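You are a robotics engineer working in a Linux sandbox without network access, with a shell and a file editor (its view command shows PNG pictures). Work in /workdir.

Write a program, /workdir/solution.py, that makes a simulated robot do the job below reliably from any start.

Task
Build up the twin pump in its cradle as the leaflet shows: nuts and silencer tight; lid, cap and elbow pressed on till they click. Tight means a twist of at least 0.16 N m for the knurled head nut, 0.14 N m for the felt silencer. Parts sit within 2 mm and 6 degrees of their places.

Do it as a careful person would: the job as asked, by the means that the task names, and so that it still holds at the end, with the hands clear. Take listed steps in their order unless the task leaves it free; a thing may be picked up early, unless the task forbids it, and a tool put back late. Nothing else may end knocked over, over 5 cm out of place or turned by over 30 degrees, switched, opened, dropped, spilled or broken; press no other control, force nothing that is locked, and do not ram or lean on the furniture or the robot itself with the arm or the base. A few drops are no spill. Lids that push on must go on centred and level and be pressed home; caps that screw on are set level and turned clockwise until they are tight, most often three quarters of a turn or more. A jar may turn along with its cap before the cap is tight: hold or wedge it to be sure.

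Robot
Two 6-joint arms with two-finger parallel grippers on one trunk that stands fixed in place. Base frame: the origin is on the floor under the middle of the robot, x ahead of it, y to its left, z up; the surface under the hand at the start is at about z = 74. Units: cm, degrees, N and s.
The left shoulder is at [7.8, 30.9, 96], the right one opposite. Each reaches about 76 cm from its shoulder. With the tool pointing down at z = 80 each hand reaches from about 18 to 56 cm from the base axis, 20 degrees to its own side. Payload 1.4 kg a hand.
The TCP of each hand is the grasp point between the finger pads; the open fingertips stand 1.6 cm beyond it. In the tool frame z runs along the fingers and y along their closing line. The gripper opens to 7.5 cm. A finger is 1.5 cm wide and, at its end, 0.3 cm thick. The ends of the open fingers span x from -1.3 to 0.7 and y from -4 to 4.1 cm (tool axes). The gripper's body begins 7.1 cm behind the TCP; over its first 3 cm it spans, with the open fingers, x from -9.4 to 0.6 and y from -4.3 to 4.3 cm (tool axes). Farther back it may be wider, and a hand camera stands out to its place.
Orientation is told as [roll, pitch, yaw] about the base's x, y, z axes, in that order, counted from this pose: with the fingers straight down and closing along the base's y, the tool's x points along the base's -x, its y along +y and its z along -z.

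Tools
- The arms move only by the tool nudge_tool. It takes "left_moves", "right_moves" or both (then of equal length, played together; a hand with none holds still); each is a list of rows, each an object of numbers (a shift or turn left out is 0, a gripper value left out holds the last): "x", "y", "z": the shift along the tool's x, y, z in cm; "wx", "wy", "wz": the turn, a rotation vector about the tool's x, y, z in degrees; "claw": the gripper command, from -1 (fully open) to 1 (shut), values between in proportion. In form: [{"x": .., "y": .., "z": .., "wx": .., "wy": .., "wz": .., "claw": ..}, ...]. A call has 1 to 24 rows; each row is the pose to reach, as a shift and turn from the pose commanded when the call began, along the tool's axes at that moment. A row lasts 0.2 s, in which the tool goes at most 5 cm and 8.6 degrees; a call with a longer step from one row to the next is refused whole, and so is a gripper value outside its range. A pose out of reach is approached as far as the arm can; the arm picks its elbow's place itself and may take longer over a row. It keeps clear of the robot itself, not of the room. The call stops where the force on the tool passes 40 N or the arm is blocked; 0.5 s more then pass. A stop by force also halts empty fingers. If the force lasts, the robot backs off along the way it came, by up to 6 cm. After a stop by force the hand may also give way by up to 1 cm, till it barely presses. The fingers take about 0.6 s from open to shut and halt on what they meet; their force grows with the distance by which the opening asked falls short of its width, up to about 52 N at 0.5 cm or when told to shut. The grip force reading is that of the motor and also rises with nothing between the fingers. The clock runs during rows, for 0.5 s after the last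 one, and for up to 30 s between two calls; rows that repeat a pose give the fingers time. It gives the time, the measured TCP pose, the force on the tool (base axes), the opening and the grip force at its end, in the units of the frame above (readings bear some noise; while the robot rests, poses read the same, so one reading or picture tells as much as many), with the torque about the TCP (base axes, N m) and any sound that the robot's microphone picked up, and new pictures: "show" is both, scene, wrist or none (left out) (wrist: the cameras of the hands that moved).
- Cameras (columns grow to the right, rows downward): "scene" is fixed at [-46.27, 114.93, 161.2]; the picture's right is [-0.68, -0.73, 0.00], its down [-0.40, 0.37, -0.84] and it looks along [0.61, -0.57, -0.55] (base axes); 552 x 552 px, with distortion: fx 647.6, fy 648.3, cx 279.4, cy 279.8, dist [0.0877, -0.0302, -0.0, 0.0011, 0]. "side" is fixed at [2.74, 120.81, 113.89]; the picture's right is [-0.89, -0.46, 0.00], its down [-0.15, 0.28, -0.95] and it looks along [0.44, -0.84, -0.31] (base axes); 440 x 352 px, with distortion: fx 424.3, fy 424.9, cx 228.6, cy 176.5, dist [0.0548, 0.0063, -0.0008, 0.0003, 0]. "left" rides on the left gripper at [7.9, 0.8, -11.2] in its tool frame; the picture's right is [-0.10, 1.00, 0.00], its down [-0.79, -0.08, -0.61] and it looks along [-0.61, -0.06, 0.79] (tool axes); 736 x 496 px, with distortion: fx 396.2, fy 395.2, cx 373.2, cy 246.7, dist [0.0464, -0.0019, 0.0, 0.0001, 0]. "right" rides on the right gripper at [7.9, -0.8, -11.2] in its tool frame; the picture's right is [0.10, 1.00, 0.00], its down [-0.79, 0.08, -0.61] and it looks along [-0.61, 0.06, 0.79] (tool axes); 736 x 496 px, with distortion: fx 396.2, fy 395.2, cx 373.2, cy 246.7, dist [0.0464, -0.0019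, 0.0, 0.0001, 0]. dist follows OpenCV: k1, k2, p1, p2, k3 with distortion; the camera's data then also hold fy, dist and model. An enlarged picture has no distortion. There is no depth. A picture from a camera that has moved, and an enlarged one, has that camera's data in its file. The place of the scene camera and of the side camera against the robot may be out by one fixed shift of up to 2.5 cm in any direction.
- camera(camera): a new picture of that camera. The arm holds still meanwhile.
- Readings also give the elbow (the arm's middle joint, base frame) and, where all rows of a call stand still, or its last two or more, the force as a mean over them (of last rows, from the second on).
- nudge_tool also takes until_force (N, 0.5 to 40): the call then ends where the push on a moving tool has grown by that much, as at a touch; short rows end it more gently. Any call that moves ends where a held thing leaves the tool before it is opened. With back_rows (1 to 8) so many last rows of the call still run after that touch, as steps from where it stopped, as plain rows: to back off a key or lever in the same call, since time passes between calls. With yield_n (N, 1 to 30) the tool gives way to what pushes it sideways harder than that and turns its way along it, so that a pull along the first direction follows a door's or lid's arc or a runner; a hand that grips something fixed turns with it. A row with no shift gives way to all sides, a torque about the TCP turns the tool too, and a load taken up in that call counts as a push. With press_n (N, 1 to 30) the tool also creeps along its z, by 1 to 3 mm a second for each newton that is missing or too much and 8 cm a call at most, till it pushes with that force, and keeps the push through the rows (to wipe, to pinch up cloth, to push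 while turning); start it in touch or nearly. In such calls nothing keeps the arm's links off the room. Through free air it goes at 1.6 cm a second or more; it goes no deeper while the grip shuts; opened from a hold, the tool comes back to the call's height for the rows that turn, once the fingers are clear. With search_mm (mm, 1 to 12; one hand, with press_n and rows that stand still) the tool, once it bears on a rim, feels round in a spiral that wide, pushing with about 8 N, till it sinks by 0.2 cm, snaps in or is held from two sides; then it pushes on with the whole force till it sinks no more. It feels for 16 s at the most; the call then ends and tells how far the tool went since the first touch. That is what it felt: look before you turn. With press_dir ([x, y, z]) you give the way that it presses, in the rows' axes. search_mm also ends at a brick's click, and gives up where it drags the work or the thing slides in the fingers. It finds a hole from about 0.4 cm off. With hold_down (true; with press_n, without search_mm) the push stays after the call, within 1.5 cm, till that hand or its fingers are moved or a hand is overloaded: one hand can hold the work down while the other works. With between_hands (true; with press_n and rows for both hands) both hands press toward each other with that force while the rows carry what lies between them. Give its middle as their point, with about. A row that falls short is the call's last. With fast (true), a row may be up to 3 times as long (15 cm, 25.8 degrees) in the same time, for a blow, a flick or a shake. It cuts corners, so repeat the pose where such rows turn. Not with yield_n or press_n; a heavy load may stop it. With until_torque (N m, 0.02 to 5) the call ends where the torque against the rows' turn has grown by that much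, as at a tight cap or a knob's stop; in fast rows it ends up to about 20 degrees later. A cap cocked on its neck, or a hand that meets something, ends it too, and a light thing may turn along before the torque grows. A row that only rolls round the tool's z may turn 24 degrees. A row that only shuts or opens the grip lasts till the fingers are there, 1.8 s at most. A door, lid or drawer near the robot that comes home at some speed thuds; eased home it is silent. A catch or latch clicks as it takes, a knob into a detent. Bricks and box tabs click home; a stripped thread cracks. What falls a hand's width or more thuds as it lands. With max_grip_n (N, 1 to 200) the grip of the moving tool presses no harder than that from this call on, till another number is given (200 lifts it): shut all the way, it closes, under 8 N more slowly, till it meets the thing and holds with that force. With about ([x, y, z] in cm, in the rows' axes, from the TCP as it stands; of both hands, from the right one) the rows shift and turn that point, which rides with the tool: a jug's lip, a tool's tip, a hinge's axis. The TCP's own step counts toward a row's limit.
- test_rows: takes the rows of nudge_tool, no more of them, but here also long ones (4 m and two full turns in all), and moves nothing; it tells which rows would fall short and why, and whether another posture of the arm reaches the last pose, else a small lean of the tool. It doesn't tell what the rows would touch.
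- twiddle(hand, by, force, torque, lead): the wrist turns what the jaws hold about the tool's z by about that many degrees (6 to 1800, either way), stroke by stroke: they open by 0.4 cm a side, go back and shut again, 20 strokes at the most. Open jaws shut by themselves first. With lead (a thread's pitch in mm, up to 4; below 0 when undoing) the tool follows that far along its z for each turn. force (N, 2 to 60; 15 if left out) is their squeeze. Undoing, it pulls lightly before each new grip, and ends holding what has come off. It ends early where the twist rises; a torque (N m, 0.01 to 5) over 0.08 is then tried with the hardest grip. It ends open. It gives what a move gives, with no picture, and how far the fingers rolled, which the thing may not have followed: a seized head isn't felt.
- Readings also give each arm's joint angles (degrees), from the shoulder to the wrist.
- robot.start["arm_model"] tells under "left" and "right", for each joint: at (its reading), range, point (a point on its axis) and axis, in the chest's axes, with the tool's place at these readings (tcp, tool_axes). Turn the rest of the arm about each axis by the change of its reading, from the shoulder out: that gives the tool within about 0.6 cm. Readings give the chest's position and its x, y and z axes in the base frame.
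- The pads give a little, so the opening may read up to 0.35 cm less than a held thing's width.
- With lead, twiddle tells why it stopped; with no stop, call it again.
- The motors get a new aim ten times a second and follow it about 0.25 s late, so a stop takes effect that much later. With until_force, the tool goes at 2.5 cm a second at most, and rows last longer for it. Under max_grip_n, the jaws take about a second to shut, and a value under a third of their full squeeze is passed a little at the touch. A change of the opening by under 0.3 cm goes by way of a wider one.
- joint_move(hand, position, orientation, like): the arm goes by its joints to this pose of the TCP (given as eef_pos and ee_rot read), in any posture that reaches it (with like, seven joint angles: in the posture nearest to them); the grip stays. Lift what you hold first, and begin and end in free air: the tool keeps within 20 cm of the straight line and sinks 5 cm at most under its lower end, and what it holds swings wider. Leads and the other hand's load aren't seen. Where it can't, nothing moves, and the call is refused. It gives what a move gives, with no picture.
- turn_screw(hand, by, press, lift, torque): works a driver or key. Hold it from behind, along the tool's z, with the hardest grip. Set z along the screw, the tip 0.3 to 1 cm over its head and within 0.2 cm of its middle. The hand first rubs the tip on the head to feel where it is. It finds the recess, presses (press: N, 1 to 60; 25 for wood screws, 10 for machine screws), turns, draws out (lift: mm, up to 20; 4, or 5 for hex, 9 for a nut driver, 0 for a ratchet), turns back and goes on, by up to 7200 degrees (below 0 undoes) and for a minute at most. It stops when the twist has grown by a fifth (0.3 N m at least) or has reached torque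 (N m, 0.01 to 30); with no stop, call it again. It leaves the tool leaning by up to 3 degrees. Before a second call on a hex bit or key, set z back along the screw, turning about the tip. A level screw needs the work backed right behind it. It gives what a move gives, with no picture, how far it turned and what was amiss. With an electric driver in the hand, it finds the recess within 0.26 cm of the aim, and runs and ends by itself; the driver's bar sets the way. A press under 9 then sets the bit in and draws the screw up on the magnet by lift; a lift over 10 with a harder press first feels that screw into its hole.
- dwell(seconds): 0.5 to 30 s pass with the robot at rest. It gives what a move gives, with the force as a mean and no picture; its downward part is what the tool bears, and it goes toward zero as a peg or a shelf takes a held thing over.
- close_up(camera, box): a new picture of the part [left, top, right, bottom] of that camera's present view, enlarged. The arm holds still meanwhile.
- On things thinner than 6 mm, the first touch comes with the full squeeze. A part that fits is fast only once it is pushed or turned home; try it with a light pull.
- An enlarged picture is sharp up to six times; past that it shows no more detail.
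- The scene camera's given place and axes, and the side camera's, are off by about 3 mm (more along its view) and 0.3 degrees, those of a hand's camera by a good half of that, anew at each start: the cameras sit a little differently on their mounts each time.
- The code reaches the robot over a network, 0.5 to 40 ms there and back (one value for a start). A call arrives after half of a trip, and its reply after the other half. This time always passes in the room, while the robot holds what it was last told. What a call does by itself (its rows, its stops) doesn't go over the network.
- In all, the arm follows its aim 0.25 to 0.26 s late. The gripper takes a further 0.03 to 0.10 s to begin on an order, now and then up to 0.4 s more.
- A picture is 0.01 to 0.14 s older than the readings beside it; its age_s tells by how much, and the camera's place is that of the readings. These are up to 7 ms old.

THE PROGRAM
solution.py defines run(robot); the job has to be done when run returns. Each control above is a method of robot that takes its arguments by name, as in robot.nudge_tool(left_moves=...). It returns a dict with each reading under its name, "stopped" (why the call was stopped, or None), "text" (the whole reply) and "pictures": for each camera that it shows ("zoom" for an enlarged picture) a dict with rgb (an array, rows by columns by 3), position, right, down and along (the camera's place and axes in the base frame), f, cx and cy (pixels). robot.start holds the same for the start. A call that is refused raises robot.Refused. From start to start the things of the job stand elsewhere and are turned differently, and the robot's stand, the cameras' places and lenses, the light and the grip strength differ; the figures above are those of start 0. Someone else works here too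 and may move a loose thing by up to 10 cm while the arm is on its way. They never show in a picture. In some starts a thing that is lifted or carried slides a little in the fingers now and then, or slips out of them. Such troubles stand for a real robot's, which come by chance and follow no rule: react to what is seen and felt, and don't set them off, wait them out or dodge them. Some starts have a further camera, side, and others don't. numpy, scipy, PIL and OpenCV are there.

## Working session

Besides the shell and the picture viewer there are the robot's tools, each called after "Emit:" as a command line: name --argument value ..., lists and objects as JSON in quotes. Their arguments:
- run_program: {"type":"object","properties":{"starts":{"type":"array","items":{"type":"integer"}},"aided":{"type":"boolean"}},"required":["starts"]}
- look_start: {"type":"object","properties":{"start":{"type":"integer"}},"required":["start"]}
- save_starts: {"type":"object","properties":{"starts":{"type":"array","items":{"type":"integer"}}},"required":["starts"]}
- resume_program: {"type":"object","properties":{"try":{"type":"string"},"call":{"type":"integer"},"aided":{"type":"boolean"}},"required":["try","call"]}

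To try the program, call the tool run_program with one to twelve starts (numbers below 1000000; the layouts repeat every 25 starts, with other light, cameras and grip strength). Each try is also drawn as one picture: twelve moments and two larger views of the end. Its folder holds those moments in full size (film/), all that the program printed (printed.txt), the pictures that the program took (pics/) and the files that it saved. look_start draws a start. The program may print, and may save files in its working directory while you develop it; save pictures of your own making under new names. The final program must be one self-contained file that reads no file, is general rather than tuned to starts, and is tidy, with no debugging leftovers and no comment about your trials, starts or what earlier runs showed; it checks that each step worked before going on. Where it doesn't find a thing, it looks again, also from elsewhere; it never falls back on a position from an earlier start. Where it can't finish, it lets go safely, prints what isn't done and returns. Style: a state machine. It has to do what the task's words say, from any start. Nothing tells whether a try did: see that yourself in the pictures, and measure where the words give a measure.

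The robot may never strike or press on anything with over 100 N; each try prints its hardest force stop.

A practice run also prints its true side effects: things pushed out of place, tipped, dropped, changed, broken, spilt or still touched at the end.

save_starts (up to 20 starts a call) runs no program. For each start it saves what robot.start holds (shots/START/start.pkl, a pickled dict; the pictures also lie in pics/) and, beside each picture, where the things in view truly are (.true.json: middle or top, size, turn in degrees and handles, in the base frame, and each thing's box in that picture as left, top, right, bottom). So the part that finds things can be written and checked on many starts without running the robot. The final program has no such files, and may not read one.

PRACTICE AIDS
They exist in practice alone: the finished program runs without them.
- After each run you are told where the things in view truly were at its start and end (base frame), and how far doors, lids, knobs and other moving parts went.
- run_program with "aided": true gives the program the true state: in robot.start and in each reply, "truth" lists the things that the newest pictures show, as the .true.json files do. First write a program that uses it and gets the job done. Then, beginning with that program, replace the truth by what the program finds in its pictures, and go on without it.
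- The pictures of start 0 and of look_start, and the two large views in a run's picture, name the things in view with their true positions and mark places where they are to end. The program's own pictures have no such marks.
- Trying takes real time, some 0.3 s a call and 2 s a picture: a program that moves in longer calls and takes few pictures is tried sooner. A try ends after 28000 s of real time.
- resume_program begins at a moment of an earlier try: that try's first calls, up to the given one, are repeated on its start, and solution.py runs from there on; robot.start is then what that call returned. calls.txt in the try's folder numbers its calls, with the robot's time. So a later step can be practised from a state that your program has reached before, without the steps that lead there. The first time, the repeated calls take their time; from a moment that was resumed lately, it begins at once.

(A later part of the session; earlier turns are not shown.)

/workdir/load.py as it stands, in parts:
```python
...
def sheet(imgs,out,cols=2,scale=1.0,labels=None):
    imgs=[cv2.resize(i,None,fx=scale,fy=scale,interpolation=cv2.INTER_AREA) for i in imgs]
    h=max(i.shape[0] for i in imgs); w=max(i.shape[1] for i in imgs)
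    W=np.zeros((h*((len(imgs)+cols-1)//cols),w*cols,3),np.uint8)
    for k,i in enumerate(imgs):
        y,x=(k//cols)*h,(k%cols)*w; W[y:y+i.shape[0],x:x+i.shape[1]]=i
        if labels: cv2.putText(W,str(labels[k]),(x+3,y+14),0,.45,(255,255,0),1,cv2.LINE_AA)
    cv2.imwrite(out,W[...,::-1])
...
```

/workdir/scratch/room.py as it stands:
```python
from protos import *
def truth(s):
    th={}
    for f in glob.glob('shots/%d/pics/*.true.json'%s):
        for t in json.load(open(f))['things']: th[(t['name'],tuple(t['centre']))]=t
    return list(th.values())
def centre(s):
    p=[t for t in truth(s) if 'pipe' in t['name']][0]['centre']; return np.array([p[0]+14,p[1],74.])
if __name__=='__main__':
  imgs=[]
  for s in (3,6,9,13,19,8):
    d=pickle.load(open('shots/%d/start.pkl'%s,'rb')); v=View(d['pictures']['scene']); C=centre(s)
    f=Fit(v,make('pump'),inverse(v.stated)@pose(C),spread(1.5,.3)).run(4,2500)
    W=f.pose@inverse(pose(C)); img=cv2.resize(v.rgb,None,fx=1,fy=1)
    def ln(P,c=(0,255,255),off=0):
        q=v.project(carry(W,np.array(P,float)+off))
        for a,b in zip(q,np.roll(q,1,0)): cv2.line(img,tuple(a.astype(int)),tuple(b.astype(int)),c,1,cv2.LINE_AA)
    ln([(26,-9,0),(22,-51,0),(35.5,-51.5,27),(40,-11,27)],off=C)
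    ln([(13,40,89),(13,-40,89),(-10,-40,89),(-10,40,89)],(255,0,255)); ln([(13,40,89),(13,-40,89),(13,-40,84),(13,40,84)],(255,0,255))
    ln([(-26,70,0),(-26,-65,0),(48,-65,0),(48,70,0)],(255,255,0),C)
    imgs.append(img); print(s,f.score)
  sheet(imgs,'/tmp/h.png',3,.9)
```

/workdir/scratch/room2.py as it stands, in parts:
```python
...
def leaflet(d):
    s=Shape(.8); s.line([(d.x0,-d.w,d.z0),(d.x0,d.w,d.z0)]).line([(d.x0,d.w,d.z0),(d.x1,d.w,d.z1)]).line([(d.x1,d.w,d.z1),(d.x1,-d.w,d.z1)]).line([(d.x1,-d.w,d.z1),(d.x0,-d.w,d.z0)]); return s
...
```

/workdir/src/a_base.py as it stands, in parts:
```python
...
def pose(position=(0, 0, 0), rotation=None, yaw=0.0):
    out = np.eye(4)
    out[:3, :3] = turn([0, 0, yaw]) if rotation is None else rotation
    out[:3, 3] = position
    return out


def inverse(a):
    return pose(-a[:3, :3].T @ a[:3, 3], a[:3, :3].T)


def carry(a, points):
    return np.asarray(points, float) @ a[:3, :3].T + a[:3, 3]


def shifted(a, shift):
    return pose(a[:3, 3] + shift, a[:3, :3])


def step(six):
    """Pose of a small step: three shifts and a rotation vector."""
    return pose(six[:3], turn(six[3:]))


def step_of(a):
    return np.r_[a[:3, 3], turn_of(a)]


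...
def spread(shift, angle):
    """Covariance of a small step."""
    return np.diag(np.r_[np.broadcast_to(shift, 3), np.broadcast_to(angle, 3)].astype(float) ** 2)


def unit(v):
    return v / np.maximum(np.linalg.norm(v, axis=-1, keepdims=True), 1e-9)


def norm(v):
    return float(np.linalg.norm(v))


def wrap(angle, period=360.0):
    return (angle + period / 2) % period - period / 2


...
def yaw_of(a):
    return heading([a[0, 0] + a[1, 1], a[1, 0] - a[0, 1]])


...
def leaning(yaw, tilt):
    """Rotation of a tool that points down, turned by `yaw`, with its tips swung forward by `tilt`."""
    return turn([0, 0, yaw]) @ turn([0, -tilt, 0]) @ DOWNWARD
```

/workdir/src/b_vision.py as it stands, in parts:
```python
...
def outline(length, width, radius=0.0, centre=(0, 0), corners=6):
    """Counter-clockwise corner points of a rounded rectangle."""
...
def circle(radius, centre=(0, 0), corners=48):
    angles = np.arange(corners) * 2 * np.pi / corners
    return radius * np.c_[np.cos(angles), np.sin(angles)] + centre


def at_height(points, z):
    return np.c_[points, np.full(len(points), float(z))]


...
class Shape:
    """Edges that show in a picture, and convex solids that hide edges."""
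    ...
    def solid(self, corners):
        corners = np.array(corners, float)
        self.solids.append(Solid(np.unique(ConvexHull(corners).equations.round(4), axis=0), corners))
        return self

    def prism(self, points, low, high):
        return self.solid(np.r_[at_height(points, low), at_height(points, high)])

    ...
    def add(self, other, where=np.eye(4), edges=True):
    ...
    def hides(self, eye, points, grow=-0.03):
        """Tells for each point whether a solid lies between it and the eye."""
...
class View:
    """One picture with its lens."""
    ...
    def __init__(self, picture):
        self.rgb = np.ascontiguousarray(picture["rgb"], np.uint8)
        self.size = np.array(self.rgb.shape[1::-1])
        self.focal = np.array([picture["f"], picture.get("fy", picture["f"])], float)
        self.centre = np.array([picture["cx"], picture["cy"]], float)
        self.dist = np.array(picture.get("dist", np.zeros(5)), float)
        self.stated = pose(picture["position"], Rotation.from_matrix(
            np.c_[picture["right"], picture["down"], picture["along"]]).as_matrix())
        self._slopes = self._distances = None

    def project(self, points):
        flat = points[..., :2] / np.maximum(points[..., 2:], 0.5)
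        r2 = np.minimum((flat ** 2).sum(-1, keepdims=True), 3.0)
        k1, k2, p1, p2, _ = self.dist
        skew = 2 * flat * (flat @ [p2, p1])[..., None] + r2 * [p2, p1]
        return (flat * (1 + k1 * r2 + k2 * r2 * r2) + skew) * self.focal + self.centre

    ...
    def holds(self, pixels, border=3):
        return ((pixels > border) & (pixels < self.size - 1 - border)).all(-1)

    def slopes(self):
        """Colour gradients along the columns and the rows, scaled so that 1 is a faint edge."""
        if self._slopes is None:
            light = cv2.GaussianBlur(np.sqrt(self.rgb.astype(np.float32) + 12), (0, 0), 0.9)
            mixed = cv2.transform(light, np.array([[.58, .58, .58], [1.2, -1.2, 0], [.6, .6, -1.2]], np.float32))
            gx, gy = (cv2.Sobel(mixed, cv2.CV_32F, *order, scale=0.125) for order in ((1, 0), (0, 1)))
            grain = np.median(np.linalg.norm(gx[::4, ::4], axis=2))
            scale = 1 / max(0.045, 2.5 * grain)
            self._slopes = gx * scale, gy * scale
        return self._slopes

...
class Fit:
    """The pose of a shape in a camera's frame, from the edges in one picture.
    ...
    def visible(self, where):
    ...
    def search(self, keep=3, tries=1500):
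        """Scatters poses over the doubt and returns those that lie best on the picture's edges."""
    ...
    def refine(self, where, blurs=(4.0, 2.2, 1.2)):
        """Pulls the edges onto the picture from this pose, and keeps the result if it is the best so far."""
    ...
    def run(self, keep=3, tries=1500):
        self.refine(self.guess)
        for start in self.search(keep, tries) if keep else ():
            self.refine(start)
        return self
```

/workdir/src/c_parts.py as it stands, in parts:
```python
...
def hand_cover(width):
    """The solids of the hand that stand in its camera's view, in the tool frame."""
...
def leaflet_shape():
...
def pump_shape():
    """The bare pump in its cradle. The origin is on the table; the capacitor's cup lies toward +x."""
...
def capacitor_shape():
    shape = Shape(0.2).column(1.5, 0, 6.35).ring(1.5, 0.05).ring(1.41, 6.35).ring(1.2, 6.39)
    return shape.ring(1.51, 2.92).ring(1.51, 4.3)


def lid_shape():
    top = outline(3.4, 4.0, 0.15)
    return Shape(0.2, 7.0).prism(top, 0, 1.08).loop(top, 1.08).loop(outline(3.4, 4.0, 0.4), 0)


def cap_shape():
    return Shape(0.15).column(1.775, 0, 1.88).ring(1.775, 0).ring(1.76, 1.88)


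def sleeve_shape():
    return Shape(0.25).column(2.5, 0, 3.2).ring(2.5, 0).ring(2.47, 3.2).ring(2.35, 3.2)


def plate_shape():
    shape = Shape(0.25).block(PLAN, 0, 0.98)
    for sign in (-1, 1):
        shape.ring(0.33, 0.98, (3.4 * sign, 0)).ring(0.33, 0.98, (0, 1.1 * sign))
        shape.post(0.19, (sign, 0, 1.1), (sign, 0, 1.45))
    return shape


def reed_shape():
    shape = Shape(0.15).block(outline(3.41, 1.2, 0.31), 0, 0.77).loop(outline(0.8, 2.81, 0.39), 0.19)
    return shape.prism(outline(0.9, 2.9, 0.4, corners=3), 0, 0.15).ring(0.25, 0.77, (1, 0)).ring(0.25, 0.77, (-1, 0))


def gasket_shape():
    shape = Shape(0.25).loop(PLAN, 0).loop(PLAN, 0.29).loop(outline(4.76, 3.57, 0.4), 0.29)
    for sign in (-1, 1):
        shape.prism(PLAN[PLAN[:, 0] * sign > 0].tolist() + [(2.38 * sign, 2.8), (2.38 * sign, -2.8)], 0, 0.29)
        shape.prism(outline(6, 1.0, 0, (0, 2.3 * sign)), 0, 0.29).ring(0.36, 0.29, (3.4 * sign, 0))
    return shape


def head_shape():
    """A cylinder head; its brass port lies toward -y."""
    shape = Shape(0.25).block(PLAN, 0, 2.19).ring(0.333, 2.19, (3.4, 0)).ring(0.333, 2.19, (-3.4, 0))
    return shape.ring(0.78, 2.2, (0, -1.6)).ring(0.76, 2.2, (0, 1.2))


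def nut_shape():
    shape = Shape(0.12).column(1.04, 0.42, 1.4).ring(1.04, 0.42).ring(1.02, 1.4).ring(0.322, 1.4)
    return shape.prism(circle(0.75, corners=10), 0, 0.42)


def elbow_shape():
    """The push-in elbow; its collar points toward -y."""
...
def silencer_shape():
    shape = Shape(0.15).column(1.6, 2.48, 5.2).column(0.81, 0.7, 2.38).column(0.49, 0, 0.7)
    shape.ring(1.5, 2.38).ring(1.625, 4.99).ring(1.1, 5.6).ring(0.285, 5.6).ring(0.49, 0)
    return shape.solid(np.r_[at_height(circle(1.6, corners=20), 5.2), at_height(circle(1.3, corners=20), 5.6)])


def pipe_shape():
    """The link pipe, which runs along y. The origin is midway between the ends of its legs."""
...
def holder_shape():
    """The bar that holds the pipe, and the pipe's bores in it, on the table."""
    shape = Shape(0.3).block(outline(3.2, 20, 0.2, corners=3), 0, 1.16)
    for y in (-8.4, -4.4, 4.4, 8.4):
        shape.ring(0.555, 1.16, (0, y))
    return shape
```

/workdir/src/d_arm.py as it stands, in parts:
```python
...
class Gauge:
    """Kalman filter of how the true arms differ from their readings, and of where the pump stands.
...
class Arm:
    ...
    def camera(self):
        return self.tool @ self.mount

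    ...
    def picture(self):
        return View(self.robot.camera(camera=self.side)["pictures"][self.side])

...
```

```bash
cd /workdir && cat > /tmp/a.py <<'E'
from room import *
imgs=[]
for st,ks in ((13,(0,3,6)),(44,(0,2,8)),(8,(3,4,7))):
  out,pump,C=pickle.load(open('runs/013_start%d/log.pkl'%st,'rb'))
  for k in ks:
    v=View(out[k]['pic']); rgb=cv2.GaussianBlur(v.rgb.astype(np.float32),(0,0),1.)
    r,g,b=np.moveaxis(rgb,2,0); green=np.minimum((g-r)/.42,(g-b)/.2)/(rgb.mean(2)+6)
    ref=np.median(green[green>.5]); m=green<.55*ref
    im=v.rgb.copy(); im=np.clip(im*1.4,0,255).astype(np.uint8); cs,_=cv2.findContours(m.astype(np.uint8),cv2.RETR_LIST,cv2.CHAIN_APPROX_NONE); cv2.drawContours(im,cs,-1,(255,0,255),1); imgs.append(im[:380]); print(ref.round(2),end=' ')
sheet(imgs,'/tmp/h.png',3,.72)
E
./py /tmp/a.py
```

```text
0.92 0.88 0.88 0.98 0.96 0.86 0.91 0.94 0.84 
```

View /tmp/h.png

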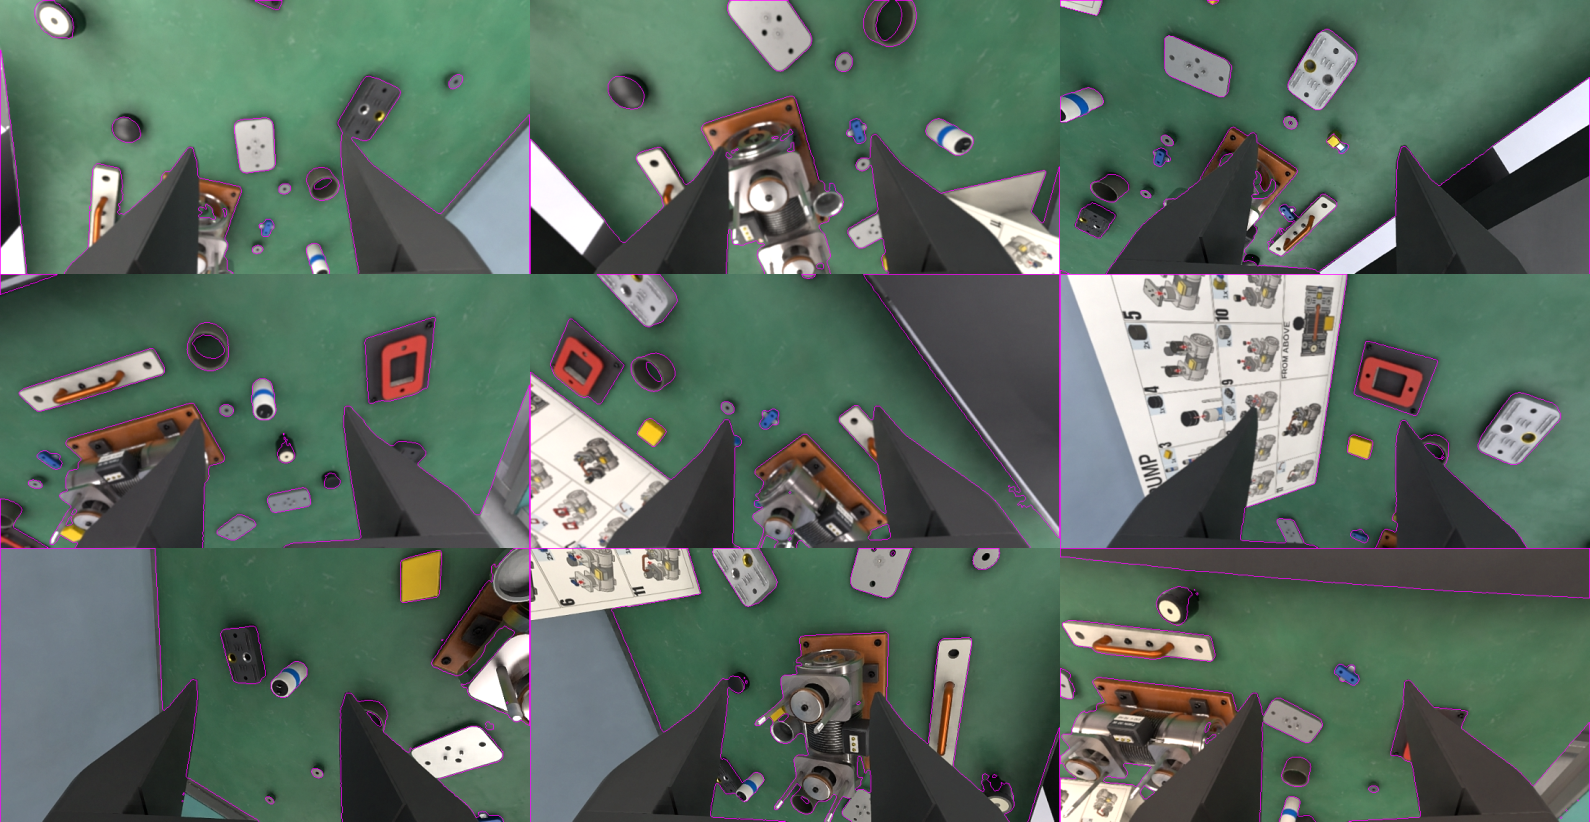

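```bash
cd /workdir && python3 - <<'E'
s=open('src/b_vision.py').read()
s=s.replace("""        self._slopes = self._distances = None
""","""        self._slopes = self._distances = self._colours = None
""")
s=s.replace('''    def slopes(self):
''','''    def colours(self):
        """For each colour name, how well each pixel fits it, from 0 to 1."""
        if self._colours is None:
            red, green, blue = cv2.split(cv2.GaussianBlur(self.rgb.astype(np.float32), (0, 0), 0.9))
            light = (red + green + blue) / 3 + 6
            greenness = np.minimum((green - red) / 0.42, (green - blue) / 0.2) / light
            mat = greenness > 0.55
            level = light / (np.median(light[mat]) if mat.mean() > 0.03 else 75.0)
            warmth, redness = (np.minimum(red, green) - blue) / light, (red - green) / light

            def over(value, low, high):
                return np.clip((value - low) / (high - low), 0, 1)
            maps = {"mat": over(greenness, 0.35, 0.65) * over(level, 0.25, 0.45),
                    "red": over(redness, 0.35, 0.7) * over(warmth, 0.4, 0.25),
                    "copper": over(redness, 0.2, 0.4) * over(warmth, 0.15, 0.3),
                    "yellow": over(warmth, 0.15, 0.4) * over(redness, 0.6, 0.4) * over(redness, -0.15, -0.03),
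                    "blue": over((blue - np.maximum(red, green)) / light, 0.12, 0.35)}
            maps["plain"] = 1 - np.max(list(maps.values()), 0)
            maps["dark"] = np.maximum(maps["plain"] * over(level, 1.3, 0.9), over(level, 0.7, 0.5))
            maps["light"] = maps["plain"] * over(level, 0.9, 1.3)
            maps["paper"] = over(level, 1.1, 1.5) * over((red - blue) / light, -0.12, -0.04)
            self._colours = maps
        return self._colours

    def colour(self, name, pixels):
        """How well these pixels fit a colour, or miss it if its name begins with "not"."""
        cells = np.rint(pixels.clip(0, self.size - 1)).astype(int)
        values = self.colours()[name.split()[-1]][cells[..., 1], cells[..., 0]]
        return 1 - values if name.startswith("not") else values

    def slopes(self):
''')
open('src/b_vision.py','w').write(s)
E
cat >> src/b_vision.py <<'E'


class Paint:
    """The colours of a thing: groups of points in its frame, each with the colour that should show there.

    A group may hold several sets of points; each of its points then needs the colour in one set only.
    """

    def __init__(self, *groups):
        self.groups = [(name, np.array(sets, float), enough) for name, enough, *sets in groups]

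    def match(self, view, poses, hidden=None):
        """For poses in the camera's frame: how well the worst group fits, and the share of points in view."""
        worst, shown = np.ones(len(poses)), np.ones(len(poses))
        for name, sets, enough in self.groups:
            alive = np.flatnonzero(worst > 0.3)
            points = sets @ poses[alive, None, :3, :3].transpose(0, 1, 3, 2) + poses[alive, None, None, :3, 3]
            pixels = view.project(points)
            seen = view.holds(pixels) & (points[..., 2] > 3)
            if hidden is not None:
                cells = pixels.clip(0, view.size - 1).astype(int)
                seen &= ~hidden[cells[..., 1], cells[..., 0]]
            values, seen = view.colour(name, pixels).max(1), seen.all(1)
            mean = (values * seen).sum(1) / np.maximum(seen.sum(1), 1)
            worst[alive] = np.minimum(worst[alive], np.minimum(mean / enough, 1) * (0.85 + 0.15 * mean))
            shown[alive] = np.minimum(shown[alive], seen.mean(1))
        return worst, shown
E
cat > src/c_parts_kinds.py <<'E'


def dots(z, *points):
    """Points at one height, each with its mirror images about both axes."""
    return at_height(np.unique([(sx * x, sy * y) for x, y in points for sx in (-1, 1) for sy in (-1, 1)], axis=0), z)


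def hoop(radius, z, centre=(0, 0), count=12):
    return at_height(circle(radius, centre, count), z)


def surroundings(points, height, colour="mat"):
    """The paint group that asks for this colour all round a thing."""
    return colour, 0.85, at_height(points[:, :2], 0), at_height(points[:, :2], height)


class Kind:
    """One kind of part.

    period: the turn after which it looks the same, 0 if it is round.
    grips: for each closing line, its yaw against the part's y and the part's width along it.
    floor: how far above its foot the fingertips stay.
    lead: how far above its seat it first meets the pump.
    fastening: what makes it fast, if anything: "click" or "screw".
    """

    def __init__(self, name, shape, paint, period, grips, floor, lead, fastening=None, rests=(0.0,), upright=False):
        self.name, self.shape, self.paint, self.period = name, shape, paint, period
        self.grips, self.floor, self.lead, self.fastening = grips, floor, lead, fastening
        self.rests, self.upright = rests, upright
        corners = np.concatenate([solid.corners for solid in shape.solids])
        self.hull = corners[ConvexHull(corners).vertices]
        self.height = corners[:, 2].max()
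        self.radius = np.linalg.norm(corners[:, :2], axis=1).max()


AROUND_PLAN = dots(0, (5.1, 0), (5.1, 1.6), (3.6, 3.5), (1.8, 3.5), (0, 3.5))
HEAD_FACE = dots(2.2, (2.4, 0), (3.7, 1.9), (2.0, 2.2), (2.5, 1.0))
BRASS_PORT = ("yellow", 0.45, hoop(0.62, 2.15, (0, -1.6), 8), hoop(0.35, 2.1, (0, -1.6), 8), hoop(0.8, 2.2, (0, -1.6), 8))

CAPACITOR = Kind("capacitor", capacitor_shape(),
                 Paint(("dark", 0.75, hoop(0.7, 6.4)), ("not dark", 0.6, hoop(1.3, 6.35), hoop(1.5, 5.5)),
                       surroundings(circle(2.1, corners=12), 6.3)),
                 0, [(0, 3.0)], 3.6, 2.7)
LID = Kind("lid", lid_shape(),
           Paint(("yellow", 0.9, dots(1.08, (0, 0), (1.2, 1.5), (1.3, 0), (0, 1.6))),
                 surroundings(dots(0, (2.2, 0), (2.2, 1.4), (1.1, 2.5), (0, 2.5)), 1.08, "not yellow")),
           180, [(0, 4.0), (90, 3.4)], 0.2, 1.0, "click")
CAP = Kind("cap", cap_shape(),
           Paint(("plain", 0.85, np.r_[hoop(0.6, 1.9), hoop(1.35, 1.9)]), ("dark", 0.5, hoop(1.35, 1.9)),
                 surroundings(circle(2.4, corners=12), 1.9)),
           0, [(0, 3.55)], 0.4, 1.7, "click")
SLEEVE = Kind("sleeve", sleeve_shape(),
              Paint(("dark", 0.7, hoop(2.4, 3.2, count=16), hoop(2.35, 2.0, count=16)),
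                    surroundings(circle(3.1, corners=16), 3.2)),
              0, [(0, 5.0)], 1.0, 2.6)
PLATE = Kind("valve plate", plate_shape(),
             Paint(("light", 0.85, dots(0.98, (2.3, 0), (3.7, 1.9), (2.0, 2.2), (0.7, 2.1))),
                   ("not yellow", 0.95, dots(0.98, (0.6, 1.6), (0, 2.2), (0, 1.0))), surroundings(AROUND_PLAN, 0.98)),
             180, [(0, 5.6)], 0.15, 4.42)
REED = Kind("reed valve", reed_shape(),
            Paint(("blue", 0.75, dots(0.77, (0, 0), (0.45, 0.2), (1.45, 0.2))),
                  surroundings(dots(0, (2.3, 0), (1.4, 1.2)), 0.77, "not blue")),
            180, [(90, 3.41)], 0.08, 0.72)
GASKET = Kind("gasket", gasket_shape(),
              Paint(("red", 0.85, dots(0.29, (0, 2.3), (1.8, 2.3), (3.4, 1.7), (3.4, 0.9))),
                    ("not red", 0.9, dots(0.29, (1.5, 1.0), (0, 0))), surroundings(AROUND_PLAN, 0.29, "not red")),
              180, [(0, 5.6)], -0.1, 3.44, rests=(1.7, 0.0))
BLACK_HEAD = Kind("black head", head_shape(),
                  Paint(("dark", 0.85, HEAD_FACE), BRASS_PORT, surroundings(AROUND_PLAN, 2.19)),
                  360, [(0, 5.6)], 0.6, 3.15)
SILVER_HEAD = Kind("silver head", head_shape(),
                   Paint(("light", 0.8, HEAD_FACE), BRASS_PORT, surroundings(AROUND_PLAN, 2.19)),
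                   360, [(0, 5.6)], 0.6, 3.15)
NUT = Kind("nut", nut_shape(),
           Paint(("plain", 0.8, hoop(0.68, 1.4, count=8)), surroundings(circle(1.6, corners=10), 1.4)),
           0, [(0, 2.06)], 0.35, 0.96, "screw", upright=True)
ELBOW = Kind("elbow", elbow_shape(),
             Paint(("yellow", 0.7, dots(2.73, (0.4, 0.4), (0, 0))),
                   ("blue", 0.45, *([(x, y, z) for x, z in circle(0.7, (0, 2.02), 8)[1:4]] for y in (-1.8, -2.0, -2.2))),
                   surroundings(dots(0, (1.4, 0), (1.3, 1.3)), 2.73, "not yellow")),
             360, [(90, 1.556)], 1.1, 0.73, "click")
SILENCER = Kind("silencer", silencer_shape(),
                Paint(("paper", 0.8, hoop(0.7, 5.6, count=8)), ("dark", 0.7, hoop(1.45, 5.4)),
                      surroundings(circle(2.2, corners=12), 5.4, "not dark")),
                0, [(0, 3.22)], 3.2, 0.7, "screw", upright=True)
PIPE = Kind("pipe", pipe_shape(),
            Paint(("copper", 0.75, dots(3.6, (0, 0), (0, 1.2), (0, 2.4), (0, 3.6))),
                  ("not copper", 0.9, dots(3.6, (0, 5.6), (1.1, 0), (1.1, 1.8)))),
            180, [(90, 0.93)], 2.3, 0.86, rests=(0.3,))
KINDS = (CAPACITOR, LID, CAP, SLEEVE, PLATE, REED, GASKET, BLACK_HEAD, SILVER_HEAD, NUT, ELBOW, SILENCER, PIPE)

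CRADLE_PAINT = Paint(("copper", 0.4, dots(0.77, (5.8, 0), (5.8, 3), (5.8, 8.5), (4, 10.5), (1.5, 10.5))),
                     ("not mat", 0.9, dots(10.7, (0, 6), (3, 4.5), (3, 7.5), (0, 0))),
                     ("not copper", 0.95, dots(0, (7.5, 0), (7.5, 5), (7.5, 10), (0, 12.3), (4, 12.3))))
E
cat > /tmp/a.py <<'E'
from room import *
def grid(view,camera,step_,z):
    corners=np.array([(x,y) for x in np.arange(17,92,step_) for y in np.arange(-100,100,step_)])
    return corners
P=pump_shape()
for s in range(25):
  d=pickle.load(open('shots/%d/start.pkl'%s,'rb')); C=centre(s); r=[]
  for cam in ('scene','side'):
    if cam not in d['pictures']: continue
    t=time.time(); v=View(d['pictures'][cam]); G=np.mgrid[25:70:1.,-60:60:1.].reshape(2,-1).T
    T=np.tile(np.eye(4),(len(G),1,1)); T[:,:2,3]=G; T[:,2,3]=74; m,sh=CRADLE_PAINT.match(v,inverse(v.stated)@T); m*=sh>.6
    k=np.argmax(m); f=Fit(v,P,inverse(v.stated)@T[k],spread([1.2,1.2,1],[.3,.3,2])).run(3,1500)
    r.append('%s %.2f %s %.2f %s'%(cam,m[k],G[k]-C[:2],f.score,((v.stated@f.pose)[:3,3]-C).round(1)))
  print(s,' | '.join(r))
E
./py /tmp/a.py
```

```text
0 scene 0.95 [3. 1.] 0.72 [1.5 2.3 1.6] | side 0.93 [2. 1.] 0.67 [1.1 1.5 0.9]
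1 scene 0.78 [ 0. -1.] 0.77 [ 0.  -1.   0.9] | side 0.67 [0. 1.] 0.41 [-0.2  1.4  0.5]
2 scene 0.67 [ 0. -2.] 0.76 [ 1.1 -0.9  0.5] | side 0.93 [ 2. -2.] 0.68 [ 0.6 -0.4  1.4]
3 scene 0.92 [-1.  1.] 0.66 [-1.6  1.1  0.9] | side 0.94 [-1. -1.] 0.65 [-1.3  0.7  0.9]
4 scene 0.94 [0. 1.] 0.77 [-0.2  1.7  1. ] | side 0.92 [-1. -1.] 0.66 [-0.3  0.1  0.4]
5 scene 0.92 [0. 1.] 0.82 [-0.9  1.3  1.1] | side 0.92 [0. 1.] 0.57 [-0.7  2.   0.9]
6 scene 0.79 [ 1. -2.] 0.78 [ 1.8 -0.9  0.3] | side 0.92 [3. 0.] 0.63 [1.3 0.7 0.8]
7 scene 0.84 [-1. -1.] 0.79 [-1.1 -0.6  0.7] | side 0.53 [-8. -1.] 0.34 [-7.2 -1.7  0.2]
8 scene 0.93 [0. 1.] 0.82 [-0.6  1.6  1. ] | side 0.92 [0. 3.] 0.69 [-0.5  2.3  0.6]
9 scene 0.95 [0. 1.] 0.68 [-0.5  1.1  1.1] | side 0.91 [ 2. -1.] 0.61 [ 1.1 -0.5  0.5]
10 scene 0.91 [-2.  0.] 0.75 [-2.   0.3  1. ] | side 0.94 [-1. -1.] 0.72 [-1.7  0.2  1.2]
11 scene 0.93 [-1.  0.] 0.83 [-1.4  0.8  1.3] | side 0.76 [-2. -4.] 0.60 [-1.7 -3.5 -0.1]
12 scene 0.92 [0. 0.] 0.83 [-1.1 -0.6  1.2] | side 0.91 [-1. -1.] 0.67 [-1.4 -0.   1.1]
13 scene 0.68 [-2. -1.] 0.79 [-0.8 -0.5  0.8] | side 0.92 [-1.  1.] 0.59 [-1.3  0.3  0.6]
14 scene 0.77 [-3.  0.] 0.76 [-1.8 -0.6  0.4] | side 0.93 [ 0. -2.] 0.69 [-1.2 -0.4  1.4]
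15 scene 0.93 [-1. -3.] 0.79 [-0.9 -1.7  0.8] | side 0.94 [-1. -1.] 0.61 [-2.2 -0.3  1. ]
16 scene 0.91 [ 1. -1.] 0.80 [ 0.3 -1.6  0.5] | side 0.75 [ 1. -2.] 0.74 [-0.2 -1.3  0.6]
17 scene 0.93 [0. 3.] 0.81 [-0.2  2.6  1.2] | side 0.92 [1. 4.] 0.51 [0.  2.6 0.5]
18 scene 0.92 [ 1. -3.] 0.78 [ 0.3 -1.2  0.8] | side 0.91 [ 2. -1.] 0.59 [ 2.  -1.   0.5]
19 scene 0.94 [-1.  0.] 0.80 [-1.3 -0.   0.5] | side 0.93 [0. 0.] 0.73 [-1.6  1.   1.2]
20 scene 0.94 [2. 1.] 0.78 [0.8 2.1 1. ] | side 0.83 [ 1. -1.] 0.63 [ 1.1 -0.5  0.6]
21 scene 0.93 [-2. -3.] 0.80 [-1.9 -2.3  1. ] | side 0.92 [0. 1.] 0.59 [-1.2  0.8  0.5]
22 scene 0.93 [0. 3.] 0.82 [-0.4  2.7  0.9] | side 0.72 [-6.  0.] 0.57 [-0.6  0.1 -0.1]
23 scene 0.92 [2. 2.] 0.83 [1.5 1.3 0.9] | side 0.92 [2. 0.] 0.55 [1.  1.5 1.4]
24 scene 0.89 [-1. -1.] 0.78 [-0.3 -1.   0.5] | side 0.92 [ 1. -4.] 0.60 [ 0.1 -2.8  0.6]
```

```bash
cd /workdir && python3 - <<'E'
s=open('src/b_vision.py').read()
s=s.replace('''        for start in self.search(keep, tries) if keep else ():
            self.refine(start)
        return self
''','''        for start in self.search(keep, tries) if keep else ():
            self.refine(start)
        return self.temper() if self.count else self

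    def temper(self):
        """Allows for small errors of the shape's own measures, which tell most on its distance."""
        eye = inverse(self.pose)[:3, 3]
        points = self.visible(self.pose)[0]
        if len(points):
            size = max(np.sqrt(points.var(0).sum()), 0.5)
            ray = np.r_[eye - points.mean(0), 0, 0, 0] * 0.01 / size
            damping = np.linalg.inv(np.eye(6) + self.info @ (np.outer(ray, ray) + spread(0.005, 0.3 / size)))
            self.info, self.measured = damping @ self.info, damping @ self.measured
            self.pose = self.guess @ step(self.left @ self.measured)
        return self

    @property
    def left(self):
        """The covariance of the fitted pose."""
        return np.linalg.inv(self.info + np.linalg.inv(self.doubt))

    @property
    def offset(self):
        return step_of(inverse(self.guess) @ self.pose)
''')
open('src/b_vision.py','w').write(s)
s=open('src/c_parts_kinds.py').read()
s=s.replace("grips: for each closing line, its yaw against the part's y and the part's width along it.","grips: for each closing line, its yaw against the part's y, the part's width along it, and its middle.")
s=s.replace("[(0, 3.0)]","[(0, 3.0, 0)]").replace("[(0, 4.0), (90, 3.4)]","[(0, 4.0, 0), (90, 3.4, 0)]").replace("[(0, 3.55)]","[(0, 3.55, 0)]").replace("[(0, 5.0)]","[(0, 5.0, 0)]").replace("[(0, 5.6)]","[(0, 5.6, 0)]").replace("[(90, 3.41)]","[(90, 3.41, 0)]").replace("[(0, 2.06)]","[(0, 2.06, 0)]").replace("[(90, 1.556)]","[(90, 1.556, 0), (0, 2.9, -0.67)]").replace("[(0, 3.22)]","[(0, 3.22, 0)]").replace("[(90, 0.93)]","[(90, 0.93, 0)]")
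s=s.replace('''        self.radius = np.linalg.norm(corners[:, :2], axis=1).max()
''','''        self.radius = np.linalg.norm(corners[:, :2], axis=1).max()

    def alike(self, where):
        """All poses in which the part lies as it does in this one."""
        return np.array([where @ pose(yaw=yaw) for yaw in np.arange(0, 360, self.period or 15)])

    def grasps(self, tilts):
        """The ways to hold the part with the tool leaning by these angles."""
        found = []
        for (yaw, width, middle), tilt in itertools.product(self.grips, tilts):
            for way in (0, 180) if self.period == 360 else (0,):
                rotation = leaning(yaw + way, tilt)
                nip = rotation @ [0.55 * np.clip(tilt / 25, 0, 1), 0, 1.5]
                lowest = (np.array([[0.6, 0, 1.5], [-0.8, 0, 1.35]]) @ rotation[2]).min()
                tool = pose([-nip[0], middle - nip[1], self.floor - lowest], rotation)
                found.append(Grasp(inverse(tool), width, tilt))
        return found


class Grasp:
    """A way to hold a part: `hold` is the part's pose in the tool frame."""

    def __init__(self, hold, width, tilt):
        self.hold, self.width, self.tilt = hold, width, tilt
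        self.wide = min(width + 1.5, 7.5)
        self.loose = width + 0.6

    def tool(self, where):
        return where @ inverse(self.hold)


class Part:
    def __init__(self, kind, where, rest=0.0, rank=1.0):
        self.kind, self.pose, self.rest, self.rank = kind, where, rest, rank

    @property
    def place(self):
        return self.pose[:3, 3]

    @property
    def level(self):
        """Its pose, set flat on what it rests on."""
        return pose([*self.place[:2], TABLE + self.rest], yaw=yaw_of(self.pose))
''')
s+='''LEAFLET_RIM = np.array([(0, y, 1.0) for y in range(-20, 21, 4)] + [(14.9, y, 27.0) for y in range(-20, 21, 4)]
                       + [(14.9 * k / 8, y, 1 + 26 * k / 8) for k in range(1, 8) for y in (-21, 21)])
'''
open('src/c_parts_kinds.py','w').write(s)
E
cat > src/f_bench.py <<'E'


# ---------------------------------------------------------------- what stands on the table

def upright_poses(places, yaws, z):
    """Level poses at each of the places with each of the yaws."""
    poses = np.array([pose([0, 0, z], yaw=yaw) for yaw in yaws])[None].repeat(len(places), 0)
    poses[..., :2, 3] = np.asarray(places)[:, None, :2]
    return poses.reshape(-1, 4, 4)


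class Bench:
    """What is known of the table: the pump with its fitted parts, the loose parts and the furniture."""

    NEAR_EDGE = 16.5
    BARE_PUMP = pump_shape()
    TRUNK = Shape().prism(outline(24.5, 87, 0, (4.2, 0)), 79.3, 86.2)
    STAND = Shape().prism(outline(12.4, 9.4), 0, 0.7).prism(outline(6.5, 3.4), 0, 1.65)

    def __init__(self, gauge):
        self.gauge = gauge
        self.loose, self.fitted, self.fixtures = [], [], []
        self.leaflets = self.votes = None

    # -- the pump and the furniture

    def find_pump(self, view, camera):
        """Looks for the cradle anywhere on the table. Returns the fit of the pump, or None."""
        poses = inverse(camera) @ upright_poses(np.mgrid[25:70, -60:60].reshape(2, -1).T, [0], TABLE)
        match, shown = CRADLE_PAINT.match(view, poses)
        best = np.argmax(match * (shown > 0.6))
        fit = Fit(view, self.BARE_PUMP, poses[best], spread([1.5, 1.5, 1.0], [1.0, 1.0, 3.0])).run()
        return fit if match[best] > 0.55 and fit.score > 0.55 else None

    def place_pump(self, where):
        self.gauge.place_pump(pose([*where[:2, 3], TABLE], yaw=yaw_of(where)))
        places = np.mgrid[16:32:1.0, -48:49:1.5].reshape(2, -1).T + where[:2, 3]
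        self.leaflets = upright_poses(places, range(-12, 13, 3), TABLE)
        self.votes = np.zeros(len(self.leaflets))

    def note_leaflet(self, view, camera, cover):
        """Adds up, for each place where the leaflet may stand, how well its rim fits this picture."""
        hidden = self.mask(view, camera, Shape().add(cover, camera), 25.0)
        inward = unit(np.clip(LEAFLET_RIM, [0.6, -20, 2], [14.3, 20, 26]) - LEAFLET_RIM)
        poses = inverse(camera) @ self.leaflets
        for points, gain, loss in ((LEAFLET_RIM + 0.9 * inward, 1, 1), (LEAFLET_RIM - 1.1 * inward, -1, 0)):
            seen = points @ poses[:, :3, :3].transpose(0, 2, 1) + poses[:, None, :3, 3]
            pixels = view.project(seen)
            cells = pixels.clip(0, view.size - 1).astype(int)
            shown = view.holds(pixels) & (seen[..., 2] > 5) & ~hidden[cells[..., 1], cells[..., 0]]
            paper = view.colour("paper", pixels)
            self.votes += (shown * (gain * paper - loss * (1 - paper))).sum(1)

    def furniture(self):
        """The robot's trunk, the wall, the rails at the table's ends and the leaflet."""
        shape = Shape().add(self.TRUNK)
        if self.leaflets is None:
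            return shape
        x, y = self.gauge.pump[:2, 3]
        shape.prism(outline(4, 300, 0, (x + 49, y)), TABLE, 200)
        for end in (y - 66, y + 71):
            shape.prism(outline(80, 6, 0, (x + 12, end)), TABLE, TABLE + 5)
            shape.prism(outline(10, 8, 0, (x + 45, end)), TABLE, 200)
        likely = self.leaflets[self.votes >= self.votes.max() - 3]
        corners = LEAFLET.solids[0].corners
        return shape.solid(np.concatenate([carry(where, corners) for where in likely[::len(likely) // 40 + 1]]))

    def assembly(self, without=None):
        """The pump with the parts fitted so far, in its own frame."""
        shape = Shape().add(self.BARE_PUMP)
        for part in self.fitted:
            if part is not without:
                shape.add(part.kind.shape, part.pose)
        return shape

    def obstacles(self, without=None):
        shape = self.furniture()
        if self.leaflets is None:
            return shape.prism(outline(70, 200, 0, (55, 0)), TABLE, TABLE + 19)
        shape.add(self.assembly(without), self.gauge.pump, edges=False)
        for fixture, where in self.fixtures:
            shape.add(fixture, where, edges=False)
        for part in self.loose:
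            if part is not without:
                shape.add(part.kind.shape, part.pose, edges=False)
        return shape

    def blinds(self):
        """What may hide loose parts."""
        return self.furniture().add(self.assembly(), self.gauge.pump, edges=False)

    def floor(self, spacing):
        """A grid over the table top that is within reach, and which of its points are free of furniture."""
        x, y = self.gauge.pump[:2, 3]
        grid = np.stack(np.meshgrid(np.arange(self.NEAR_EDGE + 1, x + 42, spacing), np.arange(y - 61, y + 66, spacing),
                                    [TABLE], indexing="ij"), -1)[:, :, 0]
        reach = np.hypot(grid[..., 0] - 6, np.abs(grid[..., 1]) - 30)
        return grid, (reach < 79) & (np.abs(carry(inverse(self.gauge.pump), grid)[..., :2]) > [6.5, 11.3]).any(-1)

    # -- loose parts

    @staticmethod
    def mask(view, camera, blinds, depth=None):
        """The pixels at which something stands before the table."""
        columns, rows = np.meshgrid(*(np.arange(0, count, 4) + 1.5 for count in view.size))
        rays = view.rays(np.c_[columns.ravel(), rows.ravel()]) @ camera[:3, :3].T
        if depth is None:
            depth = ((camera[2, 3] - TABLE - 0.1) / np.maximum(-rays[:, 2], 0.2))[:, None]
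        hidden = blinds.hides(camera[:3, 3], camera[:3, 3] + rays * depth, 0.12).reshape(columns.shape)
        return cv2.dilate(hidden.astype(np.uint8), np.ones((2, 2))).repeat(4, 0).repeat(4, 1) > 0

    @staticmethod
    def well_seen(lens, camera, points, far=55.0):
        """Which of these points lie in the picture, near enough and steeply enough below the camera."""
        seen = carry(inverse(camera), points)
        distance = np.linalg.norm(seen, axis=-1)
        steep = camera[2, 3] - points[..., 2] > np.minimum(0.012 * distance, 0.55) * distance
        return (seen[..., 2] > 4) & lens.holds(lens.project(seen)) & (distance < far) & steep

    def candidates(self, view, camera, hidden, kind, rest):
        """Poses at which the colours of this kind show, the best first."""
        spacing = 0.3 if kind.radius < 3 else 0.45
        grid, free = self.floor(spacing)
        colour, probes, _ = kind.paint.groups[0]
        tops = grid + UP * (rest + probes[0, :, 2].mean())
        free &= self.well_seen(view, camera, tops)
        pixels = view.project(carry(inverse(camera), tops[free]))
        cells = pixels.astype(int)
        coloured = np.zeros(free.shape, np.uint8)
        coloured[free] = (view.colour(colour, pixels) > 0.5) & ~hidden[cells[:, 1], cells[:, 0]]
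        away = cv2.distanceTransform(1 - coloured, cv2.DIST_L2, 3) * spacing
        hollow = kind in (SLEEVE, GASKET)
        poses = upright_poses(grid[free & (away < (2.6 if hollow else 0.5))], range(0, kind.period or 1, 15), TABLE + rest)
        match, shown = kind.paint.match(view, inverse(camera) @ poses, hidden)
        match *= (shown > 0.65) * (0.9 + 0.1 * shown)
        order = np.argsort(-match)[:(match > 0.68).sum()]
        return poses[order]

    def scan(self, view, camera, cover, kinds):
        """Brings the list of loose parts up to date with a picture."""
        hidden = self.mask(view, camera, self.blinds().add(cover, camera))
        found = []
        for kind in kinds:
            for rest in kind.rests:
                poses = self.candidates(view, camera, hidden, kind, rest)
                for _ in range(7):
                    if not len(poses):
                        break
                    found += self.identify(view, camera, cover, hidden, Part(kind, poses[0], rest))
                    poses = poses[np.linalg.norm(poses[:, :2, 3] - poses[0, :2, 3], axis=1) > 0.6 * kind.radius + 0.6]
        for part in list(self.loose):
            if part not in found and self.should_show(view, camera, hidden, part):
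                self.loose.remove(part)
        ranked = sorted(dict.fromkeys(found + self.loose), key=lambda part: -part.rank)
        self.loose = []
        for part in ranked:
            if all(norm((part.place - other.place)[:2]) > 0.55 * max(part.kind.radius, other.kind.radius) + 0.7
                   for other in self.loose):
                self.loose.append(part)

    def identify(self, view, camera, cover, hidden, part):
        """The part that truly lies near this supposed one, in a list; the list is empty if there is none."""
        kind, distance = part.kind, norm(part.place - camera[:3, 3])
        worth = 1 / (1 + (distance / 70) ** 2)
        for known in self.loose:
            turned = abs(wrap(yaw_of(known.pose) - yaw_of(part.pose), kind.period)) if kind.period else 0
            if known.kind is kind and norm(known.place - part.place) < 1.0 and turned < 15 and known.rank > 0.8 * worth:
                return [known]
        doubt = spread([0.35, 0.35, 0.12], [0.5, 0.5, 8 if kind.period else 0.1])
        fit = Fit(view, kind.shape, inverse(camera) @ part.pose, doubt, cover).run(2, 400)
        match = kind.paint.match(view, fit.pose[None], hidden)[0][0]
        part.pose, part.rank = camera @ fit.pose, fit.score * match * worth
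        return [part] if fit.score > 0.58 and match > 0.72 else []

    def should_show(self, view, camera, hidden, part):
        """Tells whether nothing keeps this part from showing in the picture, and yet its colours don't."""
        corners = carry(part.pose, part.kind.hull)
        others = Shape()
        for other in self.loose:
            if other is not part:
                others.add(other.kind.shape, other.pose, edges=False)
        if not self.well_seen(view, camera, corners, 45).all() or others.hides(camera[:3, 3], corners, 0.5).any():
            return False
        near = upright_poses(part.place[:2] + np.mgrid[-1:1.1:0.25, -1:1.1:0.25].reshape(2, -1).T,
                             [yaw_of(part.pose)], part.place[2])
        match, shown = part.kind.paint.match(view, inverse(camera) @ near, hidden)
        return shown.min() > 0.95 and match.max() < 0.6

    def note_fixtures(self):
        """The pipe's holder and the gaskets' stands stay where these parts were first seen."""
        for part in self.loose:
            fixture = {PIPE: HOLDER, GASKET: self.STAND}.get(part.kind)
            if fixture and part.rest > 0:
                self.fixtures = [(shape, where) for shape, where in self.fixtures if norm((where[:3, 3] - part.place)[:2]) > 4]
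                self.fixtures.append((fixture, shifted(part.level, -part.rest * UP)))
E
cat >> src/c_parts_kinds.py <<'E'
LEAFLET, HOLDER = leaflet_shape(), holder_shape()
E
cat > scratch/det.py <<'E'
from room import *
key={'capacitor':'capacitor','sleeve':'sleeve','valve plate':'plate','reed valve':'reed','gasket':'gasket','black head':'intake','silver head':'outlet','nut':'nut','pipe':'pipe'}
for st in map(int,sys.argv[1:]):
    out,pump,C=pickle.load(open('runs/013_start%d/log.pkl'%st,'rb')); b=Bench(Gauge()); b.place_pump(pump)
    d=pickle.load(open('shots/%d/start.pkl'%(st%25),'rb')); v=View(d['pictures']['scene']); f=b.find_pump(v,v.stated); b.note_leaflet(v,pump@inverse(f.pose),Shape())
    def lf(): L=b.leaflets[b.votes>=b.votes.max()-3]; return '%s..%s'%((L[:,:2,3].min(0)-C[:2]).round(),(L[:,:2,3].max(0)-C[:2]).round())
    l0=lf(); t=time.time()
    for o in out:
        v=View(o['pic']); cov=Shape().add(hand_cover(7.5),inverse(o['mount'])); b.note_leaflet(v,o['late'],cov); b.scan(v,o['late'],cov,KINDS)
    print(st,'%.1fs'%(time.time()-t),l0,lf()); tr=truth(st%25); W=pose(C)@inverse(pump); r=[]
    for p in sorted(b.loose,key=lambda p:p.kind.name):
        q=carry(W,p.place); m=[t for t in tr if key.get(p.kind.name,'?') in t['name'] and norm(q[:2]-t['centre'][:2])<2]
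        if m: tr.remove(m[0]); e=norm(q[:2]-m[0]['centre'][:2]); dy=wrap(yaw_of(p.pose)-m[0]['yaw']-90,p.kind.period or 1); r.append('%s%.2f'%(p.kind.name[:3],p.rank)+('' if e<.8 and abs(dy)<5 else '(e%.1f,%.0f)'%(e,dy)))
        else: r.append('[%s %.2f %s]'%(p.kind.name,p.rank,q[:2].round()))
    print('  ',' '.join(r)); print('   missing',[(t['name'],t['centre'][:2]) for t in tr])
E
./py scratch/det.py 3 8 13 30 39 44
```

```text
3 24.3s [ 23. -33.]..[ 24. -32.] [ 23. -32.]..[ 23. -32.]
   [cap 0.70 [58. 53.]] [cap 0.55 [71. 54.]] cap0.63(e0.9,0) [elbow 0.52 [55. 21.]] gas0.72(e1.3,-1) gas0.69 [lid 0.64 [53. -0.]] nut0.77(e1.1,0) nut0.73 nut0.62(e1.7,0) nut0.62(e0.8,0) pip0.66 ree0.69(e1.1,-0) ree0.67 [silencer 0.70 [45. 39.]] sil0.58(e0.4,179) sle0.62 sle0.46(e1.1,0) val0.65 val0.62
   missing [('black intake head', [73.4, 57.4])]
8 27.3s [ 24. -39.]..[ 24. -39.] [ 24. -39.]..[ 24. -39.]
   bla0.63 [cap 0.61 [ 62. -32.]] [cap 0.50 [66. -7.]] [cap 0.43 [ 24. -22.]] cap0.67 [capacitor 0.56 [64. -8.]] [elbow 0.53 [ 29. -58.]] gas0.72(e1.0,0) gas0.72 nut0.76 nut0.61(e1.5,-0) nut0.56 nut0.54 [nut 0.53 [61. 21.]] pip0.52(e1.7,-0) ree0.68 [silencer 0.60 [ 22. -20.]] sil0.58(e0.2,-180) sle0.64 sle0.62 val0.69 val0.53
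   missing [('reed valve', [45.7, -54.0])]
13 30.7s [ 25. -34.]..[ 25. -34.] [ 25. -34.]..[ 25. -34.]
   bla0.62 [cap 0.69 [32. 39.]] cap0.59 [elbow 0.58 [36.  0.]] gas0.75(e1.0,1) gas0.72(e0.9,1) [lid 0.66 [59. -6.]] nut0.71 nut0.69 nut0.58 nut0.56 pip0.49(e0.9,1) [pipe 0.36 [30. 26.]] ree0.69 ree0.56 [silencer 0.67 [25. 50.]] sil0.74(e0.1,-178) sle0.65 sle0.63 val0.74 val0.64
   missing []
30 36.9s [ 23. -35.]..[ 23. -35.] [ 22. -35.]..[ 22. -35.]
   bla0.58 [cap 0.68 [59. 61.]] [cap 0.36 [31. 17.]] cap0.61 [elbow 0.58 [39. 15.]] gas0.77 gas0.66(e1.2,-2) [lid 0.60 [62. 34.]] nut0.68 nut0.59 nut0.55(e1.0,-0) nut0.54 pip0.44 ree0.68 ree0.59(e1.0,-0) [silencer 0.71 [31. 15.]] sil0.62(e1.6,180) sle0.61 sle0.56(e1.5,-0) val0.69 val0.58(e1.0,0)
   missing []
39 39.2s [ 23. -40.]..[ 23. -39.] [ 23. -39.]..[ 23. -39.]
   bla0.59 [cap 0.69 [49. 66.]] [cap 0.41 [45. 50.]] cap0.68 [elbow 0.48 [26.  8.]] gas0.70 gas0.68 [lid 0.59 [52.  7.]] nut0.70 nut0.65 nut0.59 nut0.44 pip0.64 ree0.66 ree0.61 [silencer 0.69 [32. 43.]] sil0.72(e0.2,-179) sle0.61 sle0.55 val0.65 val0.64
   missing []
44 40.5s [ 23. -36.]..[ 24. -36.] [ 23. -36.]..[ 23. -36.]
   bla0.71 [cap 0.72 [61. 50.]] [cap 0.50 [48. 42.]] [cap 0.36 [51. 43.]] cap0.63 [elbow 0.46 [48.  4.]] gas0.69 gas0.67 [lid 0.61 [59. -7.]] nut0.77 nut0.58 nut0.57 nut0.56 pip0.47 ree0.67 ree0.66 [silencer 0.65 [47. 44.]] sil0.68(e0.2,180) sle0.60 sle0.58 val0.52
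   missing [('pegged valve plate', [70.9, 26.1])]
```

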